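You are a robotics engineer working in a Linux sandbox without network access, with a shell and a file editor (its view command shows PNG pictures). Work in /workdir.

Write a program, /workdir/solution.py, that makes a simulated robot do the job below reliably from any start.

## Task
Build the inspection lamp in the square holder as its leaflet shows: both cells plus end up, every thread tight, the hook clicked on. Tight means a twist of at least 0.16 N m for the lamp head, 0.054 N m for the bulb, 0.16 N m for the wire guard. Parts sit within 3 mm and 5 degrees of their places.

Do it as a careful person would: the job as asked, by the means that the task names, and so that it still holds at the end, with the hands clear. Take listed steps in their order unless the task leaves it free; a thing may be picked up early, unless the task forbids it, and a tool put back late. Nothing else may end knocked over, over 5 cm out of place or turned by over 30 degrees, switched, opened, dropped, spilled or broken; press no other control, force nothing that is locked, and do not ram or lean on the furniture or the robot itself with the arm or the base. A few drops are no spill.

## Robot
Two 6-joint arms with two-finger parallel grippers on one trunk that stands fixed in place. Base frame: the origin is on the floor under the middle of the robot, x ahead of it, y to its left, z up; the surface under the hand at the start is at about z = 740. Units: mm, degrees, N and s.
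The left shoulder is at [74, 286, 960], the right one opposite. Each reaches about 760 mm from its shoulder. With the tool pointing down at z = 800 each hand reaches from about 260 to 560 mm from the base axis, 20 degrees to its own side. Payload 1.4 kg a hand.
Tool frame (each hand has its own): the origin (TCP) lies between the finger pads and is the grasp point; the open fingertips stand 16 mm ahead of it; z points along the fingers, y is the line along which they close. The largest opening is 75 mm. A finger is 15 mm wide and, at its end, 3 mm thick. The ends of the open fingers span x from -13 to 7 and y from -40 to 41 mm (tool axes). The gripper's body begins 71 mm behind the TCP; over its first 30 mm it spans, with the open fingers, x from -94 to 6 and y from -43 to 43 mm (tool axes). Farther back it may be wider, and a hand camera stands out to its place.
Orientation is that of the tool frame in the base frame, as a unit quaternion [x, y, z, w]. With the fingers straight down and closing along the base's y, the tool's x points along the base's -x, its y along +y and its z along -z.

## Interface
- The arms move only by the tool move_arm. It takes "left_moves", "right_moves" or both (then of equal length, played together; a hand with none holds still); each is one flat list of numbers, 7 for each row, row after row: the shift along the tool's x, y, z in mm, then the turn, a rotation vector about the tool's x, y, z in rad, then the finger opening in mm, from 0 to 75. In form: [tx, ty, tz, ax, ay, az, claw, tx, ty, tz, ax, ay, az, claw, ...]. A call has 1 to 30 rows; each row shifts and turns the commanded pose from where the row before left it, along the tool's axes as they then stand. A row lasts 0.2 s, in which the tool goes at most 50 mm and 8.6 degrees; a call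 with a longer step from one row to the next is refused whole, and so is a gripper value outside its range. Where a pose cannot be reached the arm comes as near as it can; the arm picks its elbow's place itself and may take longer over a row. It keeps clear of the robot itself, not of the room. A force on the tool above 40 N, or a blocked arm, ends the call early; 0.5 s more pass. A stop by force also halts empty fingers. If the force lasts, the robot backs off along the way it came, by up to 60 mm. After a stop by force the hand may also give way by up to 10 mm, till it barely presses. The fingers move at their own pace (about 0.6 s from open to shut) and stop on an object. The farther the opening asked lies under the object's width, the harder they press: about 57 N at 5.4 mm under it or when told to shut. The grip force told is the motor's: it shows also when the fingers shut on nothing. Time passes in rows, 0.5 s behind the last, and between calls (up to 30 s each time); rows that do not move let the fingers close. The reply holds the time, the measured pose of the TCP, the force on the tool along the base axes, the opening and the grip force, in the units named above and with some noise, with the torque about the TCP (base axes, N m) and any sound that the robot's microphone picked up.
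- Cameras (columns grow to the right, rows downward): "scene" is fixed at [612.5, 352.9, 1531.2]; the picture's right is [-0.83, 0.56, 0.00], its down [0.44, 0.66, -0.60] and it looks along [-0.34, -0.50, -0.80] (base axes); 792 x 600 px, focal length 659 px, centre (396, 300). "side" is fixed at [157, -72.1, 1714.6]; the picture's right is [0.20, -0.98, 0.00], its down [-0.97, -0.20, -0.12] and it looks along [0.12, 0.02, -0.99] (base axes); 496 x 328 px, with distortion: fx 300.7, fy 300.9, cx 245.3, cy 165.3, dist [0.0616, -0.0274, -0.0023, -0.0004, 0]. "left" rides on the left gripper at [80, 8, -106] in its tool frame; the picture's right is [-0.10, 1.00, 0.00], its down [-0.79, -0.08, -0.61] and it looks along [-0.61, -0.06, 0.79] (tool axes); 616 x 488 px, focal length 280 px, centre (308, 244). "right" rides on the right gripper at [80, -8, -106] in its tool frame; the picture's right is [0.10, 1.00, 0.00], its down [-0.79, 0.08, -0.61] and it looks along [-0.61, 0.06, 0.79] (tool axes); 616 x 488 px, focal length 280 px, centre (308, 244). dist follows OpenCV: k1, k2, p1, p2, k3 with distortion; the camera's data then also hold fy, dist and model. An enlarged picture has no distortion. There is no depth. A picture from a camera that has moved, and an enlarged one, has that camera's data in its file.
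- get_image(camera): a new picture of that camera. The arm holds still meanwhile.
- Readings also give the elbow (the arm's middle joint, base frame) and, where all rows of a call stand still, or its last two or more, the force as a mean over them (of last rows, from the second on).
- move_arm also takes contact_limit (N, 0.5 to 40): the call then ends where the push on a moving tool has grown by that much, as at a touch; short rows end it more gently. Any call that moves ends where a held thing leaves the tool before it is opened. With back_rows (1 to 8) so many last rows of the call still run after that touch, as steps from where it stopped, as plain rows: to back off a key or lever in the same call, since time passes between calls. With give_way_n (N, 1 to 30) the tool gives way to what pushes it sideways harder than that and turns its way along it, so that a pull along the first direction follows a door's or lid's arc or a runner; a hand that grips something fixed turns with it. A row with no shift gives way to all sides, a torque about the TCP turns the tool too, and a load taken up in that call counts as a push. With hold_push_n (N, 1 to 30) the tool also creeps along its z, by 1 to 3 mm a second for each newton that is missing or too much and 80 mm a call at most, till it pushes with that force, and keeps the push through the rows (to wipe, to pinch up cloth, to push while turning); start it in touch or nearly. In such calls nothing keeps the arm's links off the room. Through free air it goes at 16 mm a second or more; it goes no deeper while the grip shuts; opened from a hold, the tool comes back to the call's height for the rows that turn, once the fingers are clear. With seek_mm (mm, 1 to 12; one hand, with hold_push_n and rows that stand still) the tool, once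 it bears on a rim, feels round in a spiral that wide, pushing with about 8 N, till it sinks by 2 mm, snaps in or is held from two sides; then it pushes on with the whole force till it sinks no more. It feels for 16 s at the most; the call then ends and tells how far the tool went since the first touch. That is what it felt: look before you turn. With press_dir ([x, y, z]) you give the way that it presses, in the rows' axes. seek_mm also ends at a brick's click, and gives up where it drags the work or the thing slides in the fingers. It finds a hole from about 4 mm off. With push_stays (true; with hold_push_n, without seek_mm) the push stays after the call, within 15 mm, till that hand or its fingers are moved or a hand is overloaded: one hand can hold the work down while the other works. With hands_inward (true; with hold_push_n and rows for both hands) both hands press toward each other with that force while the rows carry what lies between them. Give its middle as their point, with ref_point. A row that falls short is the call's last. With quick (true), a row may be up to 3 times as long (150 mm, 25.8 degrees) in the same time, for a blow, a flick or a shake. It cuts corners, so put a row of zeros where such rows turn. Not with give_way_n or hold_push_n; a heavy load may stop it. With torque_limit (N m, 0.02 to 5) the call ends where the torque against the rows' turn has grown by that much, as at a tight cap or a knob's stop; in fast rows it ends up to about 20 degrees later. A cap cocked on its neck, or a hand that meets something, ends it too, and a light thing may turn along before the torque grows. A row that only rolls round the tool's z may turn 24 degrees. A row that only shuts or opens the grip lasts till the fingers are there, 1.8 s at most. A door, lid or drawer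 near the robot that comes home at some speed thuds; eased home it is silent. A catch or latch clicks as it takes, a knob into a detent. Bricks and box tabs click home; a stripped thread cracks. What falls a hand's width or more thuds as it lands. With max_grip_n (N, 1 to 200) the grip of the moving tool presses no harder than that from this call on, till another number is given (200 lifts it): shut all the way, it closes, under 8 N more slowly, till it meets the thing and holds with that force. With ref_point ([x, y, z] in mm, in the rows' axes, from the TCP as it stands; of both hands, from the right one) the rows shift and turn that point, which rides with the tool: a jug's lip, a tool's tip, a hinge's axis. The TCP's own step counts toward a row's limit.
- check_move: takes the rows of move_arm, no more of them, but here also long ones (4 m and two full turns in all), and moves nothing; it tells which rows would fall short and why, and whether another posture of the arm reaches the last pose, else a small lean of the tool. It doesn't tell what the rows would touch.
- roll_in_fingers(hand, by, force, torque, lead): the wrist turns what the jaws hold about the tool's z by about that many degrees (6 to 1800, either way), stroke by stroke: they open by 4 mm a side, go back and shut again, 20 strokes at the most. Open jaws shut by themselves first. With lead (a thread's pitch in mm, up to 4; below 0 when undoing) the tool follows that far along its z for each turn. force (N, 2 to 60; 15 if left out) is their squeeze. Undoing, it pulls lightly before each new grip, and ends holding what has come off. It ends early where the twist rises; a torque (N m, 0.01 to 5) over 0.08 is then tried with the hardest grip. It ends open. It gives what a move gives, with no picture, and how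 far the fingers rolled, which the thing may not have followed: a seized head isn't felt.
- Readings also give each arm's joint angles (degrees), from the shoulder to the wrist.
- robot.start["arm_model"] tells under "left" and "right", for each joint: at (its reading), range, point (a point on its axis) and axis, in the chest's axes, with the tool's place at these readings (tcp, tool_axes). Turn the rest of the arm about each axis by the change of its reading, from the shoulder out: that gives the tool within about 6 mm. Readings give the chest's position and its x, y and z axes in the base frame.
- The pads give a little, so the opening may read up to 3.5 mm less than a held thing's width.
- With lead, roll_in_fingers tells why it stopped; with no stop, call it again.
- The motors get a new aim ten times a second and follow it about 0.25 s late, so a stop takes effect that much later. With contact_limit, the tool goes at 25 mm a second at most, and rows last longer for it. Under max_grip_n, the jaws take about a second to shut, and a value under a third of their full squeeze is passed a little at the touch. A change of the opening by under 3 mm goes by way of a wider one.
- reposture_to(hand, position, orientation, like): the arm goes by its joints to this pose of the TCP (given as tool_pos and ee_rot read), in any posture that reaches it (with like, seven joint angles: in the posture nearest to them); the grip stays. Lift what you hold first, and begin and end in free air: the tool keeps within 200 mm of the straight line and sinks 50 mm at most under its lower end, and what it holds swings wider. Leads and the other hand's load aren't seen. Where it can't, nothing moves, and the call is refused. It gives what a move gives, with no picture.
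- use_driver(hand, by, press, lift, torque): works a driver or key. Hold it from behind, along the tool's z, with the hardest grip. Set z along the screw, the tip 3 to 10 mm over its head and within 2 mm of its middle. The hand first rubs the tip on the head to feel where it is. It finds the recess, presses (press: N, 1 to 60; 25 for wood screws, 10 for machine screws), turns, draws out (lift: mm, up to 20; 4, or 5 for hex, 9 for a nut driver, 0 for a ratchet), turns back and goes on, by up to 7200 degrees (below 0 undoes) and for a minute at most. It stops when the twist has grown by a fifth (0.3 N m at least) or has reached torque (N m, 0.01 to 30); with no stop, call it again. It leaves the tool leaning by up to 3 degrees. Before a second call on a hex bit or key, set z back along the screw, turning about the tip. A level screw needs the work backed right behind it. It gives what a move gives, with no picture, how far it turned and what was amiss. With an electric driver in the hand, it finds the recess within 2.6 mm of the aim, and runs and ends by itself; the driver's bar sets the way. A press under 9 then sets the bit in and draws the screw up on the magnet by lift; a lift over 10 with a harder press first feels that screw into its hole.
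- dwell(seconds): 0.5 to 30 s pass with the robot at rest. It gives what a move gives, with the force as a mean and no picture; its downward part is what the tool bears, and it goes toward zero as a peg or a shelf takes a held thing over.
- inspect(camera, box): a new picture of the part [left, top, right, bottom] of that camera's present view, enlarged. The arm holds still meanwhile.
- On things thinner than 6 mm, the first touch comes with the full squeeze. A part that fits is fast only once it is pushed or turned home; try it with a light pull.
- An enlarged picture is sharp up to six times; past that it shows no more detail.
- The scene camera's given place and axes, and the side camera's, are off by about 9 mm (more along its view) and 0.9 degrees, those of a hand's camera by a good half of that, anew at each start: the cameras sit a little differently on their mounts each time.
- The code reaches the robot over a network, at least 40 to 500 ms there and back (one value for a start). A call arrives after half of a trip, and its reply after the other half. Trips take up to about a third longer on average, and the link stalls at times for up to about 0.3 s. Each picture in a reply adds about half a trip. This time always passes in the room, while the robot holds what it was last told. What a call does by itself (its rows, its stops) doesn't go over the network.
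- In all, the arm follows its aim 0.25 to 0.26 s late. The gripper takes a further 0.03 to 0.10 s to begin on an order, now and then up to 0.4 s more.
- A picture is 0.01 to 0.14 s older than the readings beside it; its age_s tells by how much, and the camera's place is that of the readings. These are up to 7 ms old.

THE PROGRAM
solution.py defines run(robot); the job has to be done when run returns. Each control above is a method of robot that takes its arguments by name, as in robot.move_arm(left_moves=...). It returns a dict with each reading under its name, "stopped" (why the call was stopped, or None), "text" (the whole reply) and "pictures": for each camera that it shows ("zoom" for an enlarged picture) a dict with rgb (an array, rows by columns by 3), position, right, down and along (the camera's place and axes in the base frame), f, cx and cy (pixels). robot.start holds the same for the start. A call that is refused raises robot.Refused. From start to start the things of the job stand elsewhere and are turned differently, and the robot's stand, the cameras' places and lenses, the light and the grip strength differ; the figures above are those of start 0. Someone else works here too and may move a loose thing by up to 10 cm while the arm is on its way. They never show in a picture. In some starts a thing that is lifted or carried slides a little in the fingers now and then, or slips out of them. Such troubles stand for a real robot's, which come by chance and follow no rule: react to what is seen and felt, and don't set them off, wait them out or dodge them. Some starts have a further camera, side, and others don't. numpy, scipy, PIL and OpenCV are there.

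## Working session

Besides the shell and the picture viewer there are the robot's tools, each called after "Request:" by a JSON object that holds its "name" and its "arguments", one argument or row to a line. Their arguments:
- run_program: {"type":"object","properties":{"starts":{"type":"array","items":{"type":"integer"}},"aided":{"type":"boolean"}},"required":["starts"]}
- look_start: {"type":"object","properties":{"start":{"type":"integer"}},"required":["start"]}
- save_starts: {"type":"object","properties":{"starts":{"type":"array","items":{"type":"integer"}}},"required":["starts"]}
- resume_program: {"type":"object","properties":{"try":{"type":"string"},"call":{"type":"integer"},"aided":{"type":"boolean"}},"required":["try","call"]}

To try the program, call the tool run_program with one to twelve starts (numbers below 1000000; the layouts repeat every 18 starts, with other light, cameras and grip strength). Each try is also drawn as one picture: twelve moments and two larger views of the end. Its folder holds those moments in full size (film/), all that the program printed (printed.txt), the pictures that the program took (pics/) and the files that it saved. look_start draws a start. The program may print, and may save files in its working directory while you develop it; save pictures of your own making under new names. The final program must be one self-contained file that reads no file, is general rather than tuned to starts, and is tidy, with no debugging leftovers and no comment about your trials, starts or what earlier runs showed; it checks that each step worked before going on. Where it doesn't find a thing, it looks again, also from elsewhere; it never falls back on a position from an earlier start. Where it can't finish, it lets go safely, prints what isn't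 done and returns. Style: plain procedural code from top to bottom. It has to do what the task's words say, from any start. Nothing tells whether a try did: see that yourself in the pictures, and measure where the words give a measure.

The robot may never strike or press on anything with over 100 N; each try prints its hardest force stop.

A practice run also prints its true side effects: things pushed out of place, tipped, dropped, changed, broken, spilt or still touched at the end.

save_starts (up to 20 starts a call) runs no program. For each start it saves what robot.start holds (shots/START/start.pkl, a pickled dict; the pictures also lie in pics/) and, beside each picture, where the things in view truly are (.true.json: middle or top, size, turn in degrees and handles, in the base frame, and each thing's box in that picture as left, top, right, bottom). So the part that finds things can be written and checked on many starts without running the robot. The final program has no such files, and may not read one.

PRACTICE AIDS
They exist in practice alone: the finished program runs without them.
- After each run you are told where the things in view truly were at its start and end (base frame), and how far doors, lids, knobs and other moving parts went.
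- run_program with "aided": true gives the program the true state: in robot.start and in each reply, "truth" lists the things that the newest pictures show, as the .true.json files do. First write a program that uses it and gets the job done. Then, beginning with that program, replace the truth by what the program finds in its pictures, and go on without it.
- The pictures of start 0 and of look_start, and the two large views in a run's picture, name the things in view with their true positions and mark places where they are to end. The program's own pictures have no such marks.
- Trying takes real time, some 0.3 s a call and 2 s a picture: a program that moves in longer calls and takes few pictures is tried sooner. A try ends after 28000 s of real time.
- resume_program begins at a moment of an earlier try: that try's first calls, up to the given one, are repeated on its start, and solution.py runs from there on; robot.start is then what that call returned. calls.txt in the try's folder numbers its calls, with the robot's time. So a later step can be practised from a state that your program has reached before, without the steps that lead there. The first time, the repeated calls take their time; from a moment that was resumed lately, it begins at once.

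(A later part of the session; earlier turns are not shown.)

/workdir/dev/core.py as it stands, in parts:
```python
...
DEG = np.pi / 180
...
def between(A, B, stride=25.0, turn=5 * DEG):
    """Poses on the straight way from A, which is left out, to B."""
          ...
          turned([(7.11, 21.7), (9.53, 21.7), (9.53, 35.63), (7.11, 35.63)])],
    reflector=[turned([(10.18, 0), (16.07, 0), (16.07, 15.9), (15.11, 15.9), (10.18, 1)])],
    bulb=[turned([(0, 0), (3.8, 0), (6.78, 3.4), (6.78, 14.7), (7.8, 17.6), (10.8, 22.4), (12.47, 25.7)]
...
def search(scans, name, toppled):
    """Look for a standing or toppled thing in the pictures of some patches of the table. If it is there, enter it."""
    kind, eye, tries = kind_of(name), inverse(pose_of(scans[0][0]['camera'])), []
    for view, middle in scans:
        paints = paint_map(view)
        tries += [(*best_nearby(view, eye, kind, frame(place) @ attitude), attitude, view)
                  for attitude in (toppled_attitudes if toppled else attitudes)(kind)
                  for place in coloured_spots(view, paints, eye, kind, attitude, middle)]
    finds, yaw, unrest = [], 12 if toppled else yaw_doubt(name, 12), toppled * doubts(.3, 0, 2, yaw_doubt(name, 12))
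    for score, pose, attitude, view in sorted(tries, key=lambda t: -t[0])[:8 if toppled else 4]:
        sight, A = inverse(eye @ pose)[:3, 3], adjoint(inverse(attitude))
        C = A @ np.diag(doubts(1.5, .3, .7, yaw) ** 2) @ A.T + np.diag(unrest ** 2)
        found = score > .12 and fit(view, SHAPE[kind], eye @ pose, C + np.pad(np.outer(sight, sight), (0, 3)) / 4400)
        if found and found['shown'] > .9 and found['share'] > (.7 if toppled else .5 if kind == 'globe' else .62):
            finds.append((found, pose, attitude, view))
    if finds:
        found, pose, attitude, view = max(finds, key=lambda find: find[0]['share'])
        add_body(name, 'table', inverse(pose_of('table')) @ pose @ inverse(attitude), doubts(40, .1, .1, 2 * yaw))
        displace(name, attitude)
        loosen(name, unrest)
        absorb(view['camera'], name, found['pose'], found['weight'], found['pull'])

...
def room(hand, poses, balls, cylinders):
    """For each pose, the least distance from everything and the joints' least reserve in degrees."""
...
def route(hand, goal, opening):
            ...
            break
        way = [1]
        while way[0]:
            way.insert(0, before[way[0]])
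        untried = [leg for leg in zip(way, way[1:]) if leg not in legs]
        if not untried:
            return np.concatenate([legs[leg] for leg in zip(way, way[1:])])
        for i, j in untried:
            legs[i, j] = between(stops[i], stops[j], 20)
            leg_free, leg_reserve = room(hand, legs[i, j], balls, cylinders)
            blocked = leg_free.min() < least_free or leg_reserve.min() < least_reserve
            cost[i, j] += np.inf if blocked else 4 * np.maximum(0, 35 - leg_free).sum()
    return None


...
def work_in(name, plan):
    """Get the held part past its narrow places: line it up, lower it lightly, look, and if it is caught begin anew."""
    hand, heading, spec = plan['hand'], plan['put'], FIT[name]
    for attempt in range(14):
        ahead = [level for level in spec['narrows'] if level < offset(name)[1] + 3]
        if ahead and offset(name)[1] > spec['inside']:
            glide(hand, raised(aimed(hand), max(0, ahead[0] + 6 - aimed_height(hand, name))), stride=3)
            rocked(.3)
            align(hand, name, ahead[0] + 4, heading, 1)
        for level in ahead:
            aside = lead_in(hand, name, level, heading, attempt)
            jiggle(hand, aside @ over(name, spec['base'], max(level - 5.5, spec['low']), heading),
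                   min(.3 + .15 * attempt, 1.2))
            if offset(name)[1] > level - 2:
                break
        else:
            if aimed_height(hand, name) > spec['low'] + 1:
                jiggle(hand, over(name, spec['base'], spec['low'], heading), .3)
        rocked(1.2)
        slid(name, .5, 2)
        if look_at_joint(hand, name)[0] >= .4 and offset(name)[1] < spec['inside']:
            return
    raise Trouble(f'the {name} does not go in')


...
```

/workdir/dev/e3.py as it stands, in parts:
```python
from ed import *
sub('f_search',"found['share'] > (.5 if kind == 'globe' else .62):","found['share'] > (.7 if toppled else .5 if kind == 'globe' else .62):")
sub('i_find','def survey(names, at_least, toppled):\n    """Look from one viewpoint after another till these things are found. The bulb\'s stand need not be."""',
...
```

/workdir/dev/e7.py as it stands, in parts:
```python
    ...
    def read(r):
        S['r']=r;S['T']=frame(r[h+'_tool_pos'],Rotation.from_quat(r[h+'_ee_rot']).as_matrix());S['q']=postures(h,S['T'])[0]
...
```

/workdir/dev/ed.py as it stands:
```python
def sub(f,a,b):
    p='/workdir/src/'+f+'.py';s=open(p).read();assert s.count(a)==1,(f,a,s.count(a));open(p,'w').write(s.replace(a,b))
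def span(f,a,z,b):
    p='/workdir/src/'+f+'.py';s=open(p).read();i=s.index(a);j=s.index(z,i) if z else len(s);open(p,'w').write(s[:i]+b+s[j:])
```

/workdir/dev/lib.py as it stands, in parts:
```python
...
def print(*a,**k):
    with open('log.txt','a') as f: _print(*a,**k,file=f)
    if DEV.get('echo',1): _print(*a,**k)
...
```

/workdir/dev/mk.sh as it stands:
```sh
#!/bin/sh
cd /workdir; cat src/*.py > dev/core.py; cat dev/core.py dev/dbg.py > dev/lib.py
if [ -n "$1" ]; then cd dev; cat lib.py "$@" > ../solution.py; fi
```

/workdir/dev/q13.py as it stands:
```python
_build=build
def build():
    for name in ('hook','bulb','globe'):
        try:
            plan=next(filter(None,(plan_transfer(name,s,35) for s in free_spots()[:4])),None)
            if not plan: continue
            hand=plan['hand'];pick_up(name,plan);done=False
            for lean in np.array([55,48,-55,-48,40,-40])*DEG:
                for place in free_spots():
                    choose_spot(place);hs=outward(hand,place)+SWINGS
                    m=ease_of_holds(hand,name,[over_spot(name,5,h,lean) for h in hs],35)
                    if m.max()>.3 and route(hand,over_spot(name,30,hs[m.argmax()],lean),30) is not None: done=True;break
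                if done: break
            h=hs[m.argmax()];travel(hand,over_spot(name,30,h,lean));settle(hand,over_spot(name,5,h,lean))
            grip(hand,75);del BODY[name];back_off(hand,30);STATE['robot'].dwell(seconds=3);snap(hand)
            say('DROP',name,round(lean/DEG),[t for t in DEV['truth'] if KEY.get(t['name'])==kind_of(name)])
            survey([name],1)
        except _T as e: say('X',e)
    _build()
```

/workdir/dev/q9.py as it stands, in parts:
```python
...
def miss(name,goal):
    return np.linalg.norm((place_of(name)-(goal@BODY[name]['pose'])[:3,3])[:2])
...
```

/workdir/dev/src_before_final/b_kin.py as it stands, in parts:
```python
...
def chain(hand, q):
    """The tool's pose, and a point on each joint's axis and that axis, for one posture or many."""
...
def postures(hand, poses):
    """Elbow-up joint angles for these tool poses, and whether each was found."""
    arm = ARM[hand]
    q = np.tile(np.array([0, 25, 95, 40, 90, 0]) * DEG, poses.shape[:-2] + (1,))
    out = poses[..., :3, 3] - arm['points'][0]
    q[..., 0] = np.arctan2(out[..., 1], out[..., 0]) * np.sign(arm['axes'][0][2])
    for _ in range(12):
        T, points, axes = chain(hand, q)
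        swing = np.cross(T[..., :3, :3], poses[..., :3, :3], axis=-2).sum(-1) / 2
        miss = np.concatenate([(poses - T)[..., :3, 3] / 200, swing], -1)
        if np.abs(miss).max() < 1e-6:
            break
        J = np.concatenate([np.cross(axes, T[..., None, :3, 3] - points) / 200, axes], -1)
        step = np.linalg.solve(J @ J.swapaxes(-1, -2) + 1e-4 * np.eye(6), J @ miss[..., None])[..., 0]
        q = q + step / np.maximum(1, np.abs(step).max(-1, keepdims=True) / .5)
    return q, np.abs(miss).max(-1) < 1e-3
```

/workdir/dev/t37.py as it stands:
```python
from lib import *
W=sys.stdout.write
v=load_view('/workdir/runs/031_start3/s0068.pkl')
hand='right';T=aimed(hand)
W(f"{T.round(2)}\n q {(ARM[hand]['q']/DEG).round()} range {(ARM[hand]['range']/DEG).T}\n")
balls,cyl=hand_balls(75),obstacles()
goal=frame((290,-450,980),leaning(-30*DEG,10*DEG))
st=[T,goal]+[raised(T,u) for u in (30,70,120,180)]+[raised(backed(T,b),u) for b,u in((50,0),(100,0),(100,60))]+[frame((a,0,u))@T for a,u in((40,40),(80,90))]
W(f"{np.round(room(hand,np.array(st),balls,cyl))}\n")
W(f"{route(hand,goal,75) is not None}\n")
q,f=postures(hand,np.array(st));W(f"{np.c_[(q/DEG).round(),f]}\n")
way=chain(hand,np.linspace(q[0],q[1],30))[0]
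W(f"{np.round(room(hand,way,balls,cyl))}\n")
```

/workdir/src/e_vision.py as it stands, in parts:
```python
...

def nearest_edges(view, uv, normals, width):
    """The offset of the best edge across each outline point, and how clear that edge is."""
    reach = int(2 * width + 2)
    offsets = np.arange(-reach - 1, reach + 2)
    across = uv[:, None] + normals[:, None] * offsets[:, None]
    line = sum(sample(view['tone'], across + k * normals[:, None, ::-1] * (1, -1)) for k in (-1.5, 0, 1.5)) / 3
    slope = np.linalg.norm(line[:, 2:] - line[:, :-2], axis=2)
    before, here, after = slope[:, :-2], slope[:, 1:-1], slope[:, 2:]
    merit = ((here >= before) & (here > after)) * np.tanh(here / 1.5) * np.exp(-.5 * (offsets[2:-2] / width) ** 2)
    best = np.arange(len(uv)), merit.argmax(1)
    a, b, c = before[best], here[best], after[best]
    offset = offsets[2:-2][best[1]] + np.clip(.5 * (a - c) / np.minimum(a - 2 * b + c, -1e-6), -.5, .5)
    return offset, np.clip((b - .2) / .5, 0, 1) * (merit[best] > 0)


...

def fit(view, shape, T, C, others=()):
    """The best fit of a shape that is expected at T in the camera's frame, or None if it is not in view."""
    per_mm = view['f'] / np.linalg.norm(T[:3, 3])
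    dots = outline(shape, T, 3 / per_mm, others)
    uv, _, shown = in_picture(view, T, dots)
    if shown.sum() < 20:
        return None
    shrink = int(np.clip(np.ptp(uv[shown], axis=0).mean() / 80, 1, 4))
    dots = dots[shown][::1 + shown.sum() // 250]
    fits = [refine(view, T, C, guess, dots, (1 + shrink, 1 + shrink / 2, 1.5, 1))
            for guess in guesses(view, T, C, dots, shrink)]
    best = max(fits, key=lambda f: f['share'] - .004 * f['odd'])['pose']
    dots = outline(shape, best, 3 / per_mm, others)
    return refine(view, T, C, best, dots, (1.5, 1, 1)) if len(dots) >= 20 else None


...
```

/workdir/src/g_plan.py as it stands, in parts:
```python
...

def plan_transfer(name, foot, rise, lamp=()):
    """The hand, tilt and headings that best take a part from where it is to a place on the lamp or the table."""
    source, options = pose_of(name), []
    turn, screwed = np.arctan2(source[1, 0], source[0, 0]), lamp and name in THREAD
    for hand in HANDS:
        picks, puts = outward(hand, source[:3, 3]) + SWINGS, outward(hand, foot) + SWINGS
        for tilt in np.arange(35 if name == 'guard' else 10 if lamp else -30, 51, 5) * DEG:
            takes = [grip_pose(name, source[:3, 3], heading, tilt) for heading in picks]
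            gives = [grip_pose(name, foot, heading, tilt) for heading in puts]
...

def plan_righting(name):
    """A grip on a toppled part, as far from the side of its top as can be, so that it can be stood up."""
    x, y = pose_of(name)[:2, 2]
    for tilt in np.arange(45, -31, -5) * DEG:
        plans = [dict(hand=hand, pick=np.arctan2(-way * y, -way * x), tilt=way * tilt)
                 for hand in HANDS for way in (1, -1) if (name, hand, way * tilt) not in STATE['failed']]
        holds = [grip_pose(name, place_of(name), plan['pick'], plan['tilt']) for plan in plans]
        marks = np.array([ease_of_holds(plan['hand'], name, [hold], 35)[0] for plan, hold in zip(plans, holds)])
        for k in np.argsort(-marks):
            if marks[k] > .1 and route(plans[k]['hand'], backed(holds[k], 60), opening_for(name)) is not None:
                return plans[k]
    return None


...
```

```bash
cd /workdir/dev; export OMP_NUM_THREADS=1 OPENBLAS_NUM_THREADS=1; cat > e42.py <<'E'
from ed import *
sub('b_kin',"""        step = np.linalg.solve(J @ J.swapaxes(-1, -2) + 1e-4 * np.eye(6), J @ miss[..., None])[..., 0]
        q = q + step / np.maximum(1, np.abs(step).max(-1, keepdims=True) / .5)
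""","""        damping = (1e-4 + .3 * (miss ** 2).sum(-1))[..., None, None] * np.eye(6)
        q = q + np.linalg.solve(J @ J.swapaxes(-1, -2) + damping, J @ miss[..., None])[..., 0]
""")
sub('b_kin',"range(12)","range(14)")
s=open('/workdir/src/b_kin.py').read().rstrip('\n')+'''


def swept(hand, A, B):
    """Poses on the way from A, which is left out, to B if each joint turns evenly."""
    first, last = postures(hand, np.array([A, B]))[0]
    return chain(hand, np.linspace(first, last, 2 + int(np.abs(last - first) @ (3, 3, 2, 1, 1, 1) / (6 * DEG)))[1:])[0]

'''
open('/workdir/src/b_kin.py','w').write(s)
sub('g_plan',"""            legs[i, j] = between(stops[i], stops[j], 20)
            leg_free, leg_reserve = room(hand, legs[i, j], balls, cylinders)
""","""            legs[i, j] = between(stops[i], stops[j], 20)
            leg_free, leg_reserve = room(hand, legs[i, j], balls, cylinders)
            if leg_reserve.min() < least_reserve:
                legs[i, j], cost[i, j] = swept(hand, stops[i], stops[j]), 1.5 * cost[i, j]
                leg_free, leg_reserve = room(hand, legs[i, j], balls, cylinders)
""")
E
python3 e42.py; ./mk.sh; python3 t37.py | sed -n 13,16p; cat t26.py
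```

```text
 [ 41.  72.  17.  81.  56. 106.   1.]
 [ 41.  61.  30.  78.  56. 107.   0.]
 [ 41.  52.  36.  78.  56. 109.   0.]
 [ 38.  66.  37.  70.  56. 102.   1.]
import lib,sys,time
from t14 import *
W=sys.stdout.write
def pl(p): return None if p is None else '%s t%d pk%d pt%d sw%d'%(p['hand'][0],round(p['tilt']/DEG),p['pick']/DEG,p['put']/DEG,round((p['swing'][0]-p['swing'][1])/DEG))
def put_hand(hand,T,opening=75):
    ARM[hand].update(aim=T,read=T,q=postures(hand,T)[0],opening=opening)
def parked(hand):
    side=np.sign(ARM[hand]['points'][0,1]);return frame((290, side * 450, 980), leaning(side * 30 * DEG, 10 * DEG))
out=[]
def travel_(h,goal,opening=None):
    if route(h,goal,max(opening or 0,ARM[h]['opening'])) is None: out.append('NOROUTE');
    put_hand(h,goal,opening or ARM[h]['opening'])
def pick_up_(name,p):
    h=p['hand'];lib.take_turn(h);out.append(f'{name}: {pl(p)}')
    travel_(h,backed(grip_pose(name,place_of(name),p['pick'],p['tilt']),60),opening_for(name))
    put_hand(h,grip_pose(name,place_of(name),p['pick'],p['tilt']),GRIP[kind_of(name)][1]);hand_over(name,h,np.zeros(6))
    put_hand(h,raised(aimed(h),35),GRIP[kind_of(name)][1])
def let_go_(hand,name,base,height,doubt):
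    if base=='spot': out.append('ASIDE %s'%place_of('spot')[:2].round())
    add_body(name,base,upright_on(name,base,height),doubt);ARM[hand]['opening']=opening_for(name)
lib.travel=travel_;lib.pick_up=pick_up_;lib.let_go=let_go_
lib.look=lambda c,n,p=None:[1]*len(n)
lib.settle=lambda h,g:put_hand(h,g,ARM[h]['opening'])
lib.jiggle=lambda h,g,r:put_hand(h,g,ARM[h]['opening'])
lib.play=lambda h,w,*a,**k:put_hand(h,w[-1],ARM[h]['opening'])
lib.align=lambda h,n,z,hd,t:put_hand(h,over(n,FIT[n]['base'],z,hd),ARM[h]['opening'])
lib.work_in=lambda n,p:put_hand(p['hand'],over(n,FIT[n]['base'],FIT[n]['low'],p['put']),ARM[p['hand']]['opening'])
lib.screw=lambda n,p:let_go_(p['hand'],n,FIT[n]['base'],FIT[n]['seat'],np.ones(6)*.01)
lib.press_on=lambda *a:0;lib.check_seat=lambda *a:0
if __name__=='__main__':
  for s in map(int,sys.argv[1:]):
    load(s);t0=time.time();out.clear()
    for h in HANDS: lib.park(h)
    try:
        for name in ORDER: lib.add_part(name)
        lib.take_turn(None)
    except Trouble as t: out.append('TROUBLE %s'%t)
    W(f'{s} {time.time()-t0:.0f}s '+' | '.join(out)+'\n');sys.stdout.flush()
```

```bash
cd /workdir/dev; export OMP_NUM_THREADS=1 OPENBLAS_NUM_THREADS=1; python3 t37.py | sed -n 8,11p; (timeout 560 python3 t26.py 0 1 2 3 4 5 6 7 8 > o1.txt 2>&1 &  timeout 560 python3 t26.py 9 10 11 12 13 14 15 16 17 > o2.txt 2>&1; wait); cat o1.txt o2.txt | sed 's/ pk-\?[0-9]* pt-\?[0-9]*//g; s/ sw0//g; s/reflector/refl/g' | cut -c1-260
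```

```text
 [ 13.  19.  13.   3. -99. -99.  15.   0. -99. -99. -99.]]
True
[[ 41.  68.  41.  61.  56. 106.   1.]
 [-33.   1. 103.  66.  89.  -3.   1.]
0 12s bulb: r t25 | ASIDE [305.  92.] | globe: r t-15 | ASIDE [ 455. -118.] | handle: r t25 | cell 1: r t25 | cell 2: l t45 | head: l t25 sw120 | refl: r t25 | bulb: r t20 sw120 | globe: r t25 | guard: l t35 sw120 | hook: l t25
1 10s handle: r t25 | cell 1: l t25 | cell 2: l t25 | head: l t30 sw120 | refl: r t10 | bulb: r t45 sw120 | globe: r t25 | guard: r t35 sw120 | hook: r t40
2 17s cell 2: r t-20 | ASIDE [ 455. -238.] | globe: r t20 | ASIDE [455.   2.] | head: r t-25 | ASIDE [ 305. -238.] | handle: r t30 | cell 1: r t30 | cell 2: r t25 | head: r t25 sw120 | refl: l t25 | bulb: l t25 sw120 | globe: l t25 | guard: r t35 sw120 | hook:
3 10s handle: l t40 | cell 1: l t25 | cell 2: l t25 | head: l t25 sw120 | refl: r t35 | bulb: l t25 sw120 | globe: l t25 | guard: l t35 sw120 | hook: l t25
4 9s handle: l t25 | cell 1: l t25 | cell 2: l t25 | head: l t35 sw120 | refl: l t25 | bulb: r t40 sw120 | globe: l t30 | guard: l t35 sw120 | hook: r t30
5 10s handle: r t25 | cell 1: l t25 | cell 2: l t25 | head: l t25 sw120 | refl: l t25 | bulb: l t25 sw120 | globe: r t40 | guard: r t35 sw120 | hook: l t30
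6 10s handle: r t25 | cell 1: r t40 | cell 2: r t25 | head: r t25 sw120 | refl: r t40 | bulb: r t25 sw120 | globe: r t25 | guard: r t35 sw120 | hook: r t25
7 13s cell 2: r t-20 | ASIDE [ 455. -178.] | hook: l t-25 | ASIDE [455.   2.] | handle: l t25 | cell 1: l t25 | cell 2: r t25 | head: l t25 sw120 | refl: l t25 | bulb: l t25 sw120 | globe: l t25 | guard: l t35 sw120 | hook: l t35
8 11s bulb: l t25 | ASIDE [485. 242.] | handle: l t35 | cell 1: l t25 | cell 2: l t25 | head: l t40 sw120 | refl: l t25 | bulb: l t30 sw120 | globe: l t35 | guard: l t35 sw120 | hook: l t25
9 11s handle: l t25 | cell 1: l t25 | cell 2: l t25 | head: l t35 sw120 | refl: l t25 | bulb: l t50 sw120 | globe: l t20 | guard: l t35 sw120 | hook: l t30
10 9s handle: r t25 | cell 1: l t25 | cell 2: l t25 | head: l t25 sw120 | refl: l t25 | bulb: l t30 sw120 | globe: l t45 | guard: r t35 sw120 | hook: r t40
11 10s handle: l t25 | cell 1: l t25 | cell 2: l t25 | head: l t30 sw120 | refl: l t30 | bulb: l t30 sw120 | globe: r t25 | guard: r t35 sw120 | hook: r t35
12 10s handle: l t25 | cell 1: l t25 | cell 2: l t25 | head: l t25 sw120 | refl: l t35 | bulb: l t25 sw120 | globe: l t40 | guard: r t35 sw120 | hook: r t30
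13 10s handle: l t25 | cell 1: l t25 | cell 2: l t25 | head: r t25 sw120 | refl: r t30 | bulb: r t35 sw120 | globe: r t30 | guard: r t35 sw120 | hook: r t30
14 12s handle: l t25 | cell 1: l t25 | cell 2: l t25 | head: l t10 sw120 | refl: l t25 | bulb: l t25 sw120 | globe: l t45 | guard: l t35 sw120 | hook: l t25
15 10s handle: r t25 | cell 1: l t25 | cell 2: l t35 | head: l t25 sw120 | refl: l t25 | bulb: l t30 sw120 | globe: l t45 | guard: r t35 sw120 | hook: r t25
16 9s handle: l t25 | cell 1: l t25 | cell 2: l t25 | head: l t25 sw120 | refl: l t25 | bulb: l t25 sw120 | globe: l t25 | guard: r t35 sw120 | hook: r t30
17 11s guard: l t35 | ASIDE [375.  62.] | handle: r t25 | cell 1: l t25 | cell 2: l t25 | head: l t30 sw120 | refl: l t40 | bulb: l t40 sw120 | globe: r t45 | guard: r t35 sw120 | hook: r t25
```

```bash
cd /workdir/dev; cat > e43.py <<'E'
from ed import *
sub('f_search',"""        if found and found['shown'] > .9 and found['share'] > (.7 if toppled else .5 if kind == 'globe' else .62):
""","""        if found and found['shown'] > .9 and found['share'] > (.5 if kind == 'globe' else .62) + .08 * toppled:
""")
E
python3 e43.py; sed -i 's/^    _build()/    survey(ORDER,1);_build()/' q13.py; ./mk.sh w.py q13.py
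```

```text
(no output)
```

Request:
{"name": "run_program", "arguments": {
  "starts": [3,12],
  "aided": true
}}

```text
start 3: the program ran to its end; ended at 1470 s after 909 calls; force stops 0; side effects: none; picture: runs/032_start3/film.png
truly, at the start (base frame, mm): lamp handle middle [616.0, 17.0, 794.0], turned 124.0 degrees; dry cell middle [473.0, 178.0, 765.0], turned 125.0 degrees; dry cell middle [337.0, 282.0, 765.0], turned -18.0 degrees; reflector middle [624.0, -58.0, 748.0], turned -37.0 degrees; lamp globe middle [343.0, -129.0, 774.0], turned 108.0 degrees; lamp head middle [602.0, 229.0, 758.0], turned 12.0 degrees; bulb middle [560.0, 115.0, 765.0], turned -147.0 degrees; wire guard middle [463.0, -116.0, 783.0], turned -123.0 degrees; swivel hook middle [322.0, 167.0, 767.0], turned -174.0 degrees; yellow patch lead middle [395.0, -407.0, 743.0]; red scrap tray middle [365.0, 400.0, 752.0], turned -87.0 degrees; yellow banana plug middle [541.0, -485.0, 747.0], turned 90.0 degrees; black thumb nut middle [465.0, 519.0, 876.0], turned -90.0 degrees; yellow banana plug middle [541.0, -329.0, 747.0], turned 90.0 degrees; blue banana plug middle [541.0, -532.0, 747.0], turned 90.0 degrees; stripped gear middle [515.0, 415.0, 754.0], turned -90.0 degrees
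truly, at the end (base frame, mm): lamp handle middle [465.0, 40.0, 799.0], turned 91.0 degrees; dry cell middle [465.0, 40.0, 828.0], turned 112.0 degrees; dry cell middle [465.0, 40.0, 778.0], turned -12.0 degrees; reflector middle [465.0, 40.0, 875.0], turned 10.0 degrees; lamp globe middle [466.0, 40.0, 901.0], turned 95.0 degrees; lamp head middle [465.0, 40.0, 863.0], turned -11.0 degrees; bulb middle [465.0, 40.0, 894.0], turned -77.0 degrees; wire guard middle [465.0, 40.0, 911.0], turned -101.0 degrees; swivel hook middle [465.0, 40.0, 975.0], turned -113.0 degrees; black thumb nut middle [465.0, 519.0, 876.0], turned -90.0 degrees; red scrap tray middle [365.0, 400.0, 752.0], turned -87.0 degrees; gearbox cover middle [465.0, 580.0, 858.0], turned -90.0 degrees; yellow patch lead middle [395.0, -407.0, 743.0]; stripped gear middle [515.0, 415.0, 754.0], turned -90.0 degrees; yellow banana plug middle [541.0, -485.0, 747.0], turned 90.0 degrees; blue banana plug middle [541.0, -532.0, 747.0], turned 90.0 degrees
the globe is not where it was put || ['The lamp is built.'] t 1469.5

start 12: the program ran to its end; ended at 1474 s after 811 calls; force stops 0; side effects: none; picture: runs/032_start12/film.png
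truly, at the start (base frame, mm): lamp handle middle [429.0, 165.0, 794.0], turned -54.0 degrees; dry cell middle [461.0, 327.0, 765.0], turned 108.0 degrees; dry cell middle [364.0, 10.0, 765.0], turned -5.0 degrees; reflector middle [605.0, 6.0, 748.0], turned 179.0 degrees; lamp globe middle [573.0, -72.0, 774.0], turned 41.0 degrees; lamp head middle [587.0, 245.0, 758.0], turned 127.0 degrees; bulb middle [422.0, 229.0, 765.0], turned -72.0 degrees; wire guard middle [532.0, -169.0, 783.0], turned 164.0 degrees; swivel hook middle [432.0, -109.0, 767.0], turned -75.0 degrees; black thumb nut middle [465.0, 519.0, 876.0], turned -90.0 degrees; gearbox cover middle [465.0, 580.0, 858.0], turned -90.0 degrees; red scrap tray middle [365.0, 400.0, 752.0], turned -87.0 degrees; stripped gear middle [515.0, 415.0, 754.0], turned -90.0 degrees; yellow banana plug middle [541.0, -329.0, 747.0], turned 90.0 degrees; yellow patch lead middle [395.0, -407.0, 743.0]
truly, at the end (base frame, mm): lamp handle middle [465.0, 40.0, 799.0], turned -89.0 degrees; dry cell middle [465.0, 39.0, 828.0], turned 73.0 degrees; dry cell middle [465.0, 40.0, 778.0], turned -30.0 degrees; reflector middle [465.0, 40.0, 875.0], turned -168.0 degrees; lamp globe middle [465.0, 41.0, 901.0], turned 122.0 degrees; lamp head middle [465.0, 40.0, 863.0], turned 102.0 degrees; bulb middle [465.0, 40.0, 894.0], turned 84.0 degrees; wire guard middle [465.0, 40.0, 911.0], turned -171.0 degrees; swivel hook middle [465.0, 40.0, 975.0], turned 64.0 degrees; black thumb nut middle [465.0, 519.0, 876.0], turned -90.0 degrees; gearbox cover middle [465.0, 580.0, 858.0], turned -90.0 degrees; red scrap tray middle [365.0, 400.0, 752.0], turned -87.0 degrees; yellow patch lead middle [395.0, -407.0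, 743.0]; stripped gear middle [515.0, 415.0, 754.0], turned -90.0 degrees; yellow banana plug middle [541.0, -485.0, 747.0], turned 90.0 degrees; blue banana plug middle [541.0, -532.0, 747.0], turned 90.0 degrees
 || ['The lamp is built.'] t 1473.6
```

```bash
cd /workdir; cp -r src dev/src_bak2; awk 'length>120 {print FILENAME": "FNR": "length}' src/*.py; cat src/*.py > /tmp/all.py; python3 - <<'E'
import ast,re
s=open('/tmp/all.py').read();t=ast.parse(s)
names=[]
for n in t.body:
    if isinstance(n,(ast.FunctionDef,ast.ClassDef)): names.append(n.name)
    if isinstance(n,ast.Assign):
        for x in ast.walk(n.targets[0]):
            if isinstance(x,ast.Name): names.append(x.id)
for n in names:
    if len(re.findall(r'\b'+n+r'\b',s))<2: print('unused',n)
import collections
print([k for k,v in collections.Counter(names).items() if v>1])
# unused locals / args, shadowed globals
for f in t.body:
    if isinstance(f,ast.FunctionDef):
        st={x.id for x in ast.walk(f) if isinstance(x,ast.Name) and isinstance(x.ctx,ast.Store)}|{a.arg for a in f.args.args}
        ld={x.id for x in ast.walk(f) if isinstance(x,ast.Name) and isinstance(x.ctx,ast.Load)}
        if st-ld-{'_'}: print(f.name,'unused',st-ld-{'_'})
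        if st&set(names): print(f.name,'shadows',st&set(names))
for m in re.finditer(r'\n(\n*)# -----',s): print(len(m[1]),end=' ')
print(len(re.findall(r'\n\n\n\n',s)))
E
```

```text
unused run
[]
nearest_edges shadows {'offset'}
refine shadows {'offset'}
plan_transfer shadows {'lamp'}
2 2 2 2 2 3 1 1 3 2 2
```

```bash
cd /workdir; python3 - <<'E'
import re,glob
def edit(f,start,end,old,new):
    s=open(f).read();i=s.index(start);j=s.index(end,i);doc=s[i:j]
    lines=[l if l.strip().startswith('"""') else re.sub(r'\b'+old+r'\b',new,l) for l in doc.split('\n')]
    open(f,'w').write(s[:i]+'\n'.join(lines)+s[j:])
edit('src/e_vision.py','def nearest_edges','def fit(','offset','away')
edit('src/g_plan.py','def plan_transfer','def plan_righting','lamp','built')
fs=sorted(glob.glob('src/*.py'))
for k,f in enumerate(fs):
    s=open(f).read().strip('\n')
    s=re.sub(r'\n{4,}','\n\n\n',s)
    open(f,'w').write(('\n\n' if k else '')+s+'\n')
E
awk 'length>120 {print FILENAME": "FNR": "length}' src/*.py; sed -n '/^def plan_transfer/,/^def plan_righting/p' src/g_plan.py | grep -n "built"; cat src/*.py | grep -c ''; cd dev; ./mk.sh w.py; python3 -c "import ast;ast.parse(open('/workdir/solution.py').read())"
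```

```text
1:def plan_transfer(name, foot, rise, built=()):
4:    turn, screwed = np.arctan2(source[1, 0], source[0, 0]), built and name in THREAD
7:        for tilt in np.arange(35 if name == 'guard' else 10 if built else -30, 51, 5) * DEG:
10:            take = ease_of_holds(hand, name, takes, *((12, built) if name in built else (35,)))
11:            give = ease_of_holds(hand, name, gives, rise, built)
15:            if name in built:
17:            elif name == 'handle' and built:
22:            first, last = swing_range(ease_of_holds(hand, name, gives, 12, built), j) if screwed else (j, j)
23:            if mark[i, j] > (.25 if built else 0) and last - first >= (4 if screwed else 0):
1559
```

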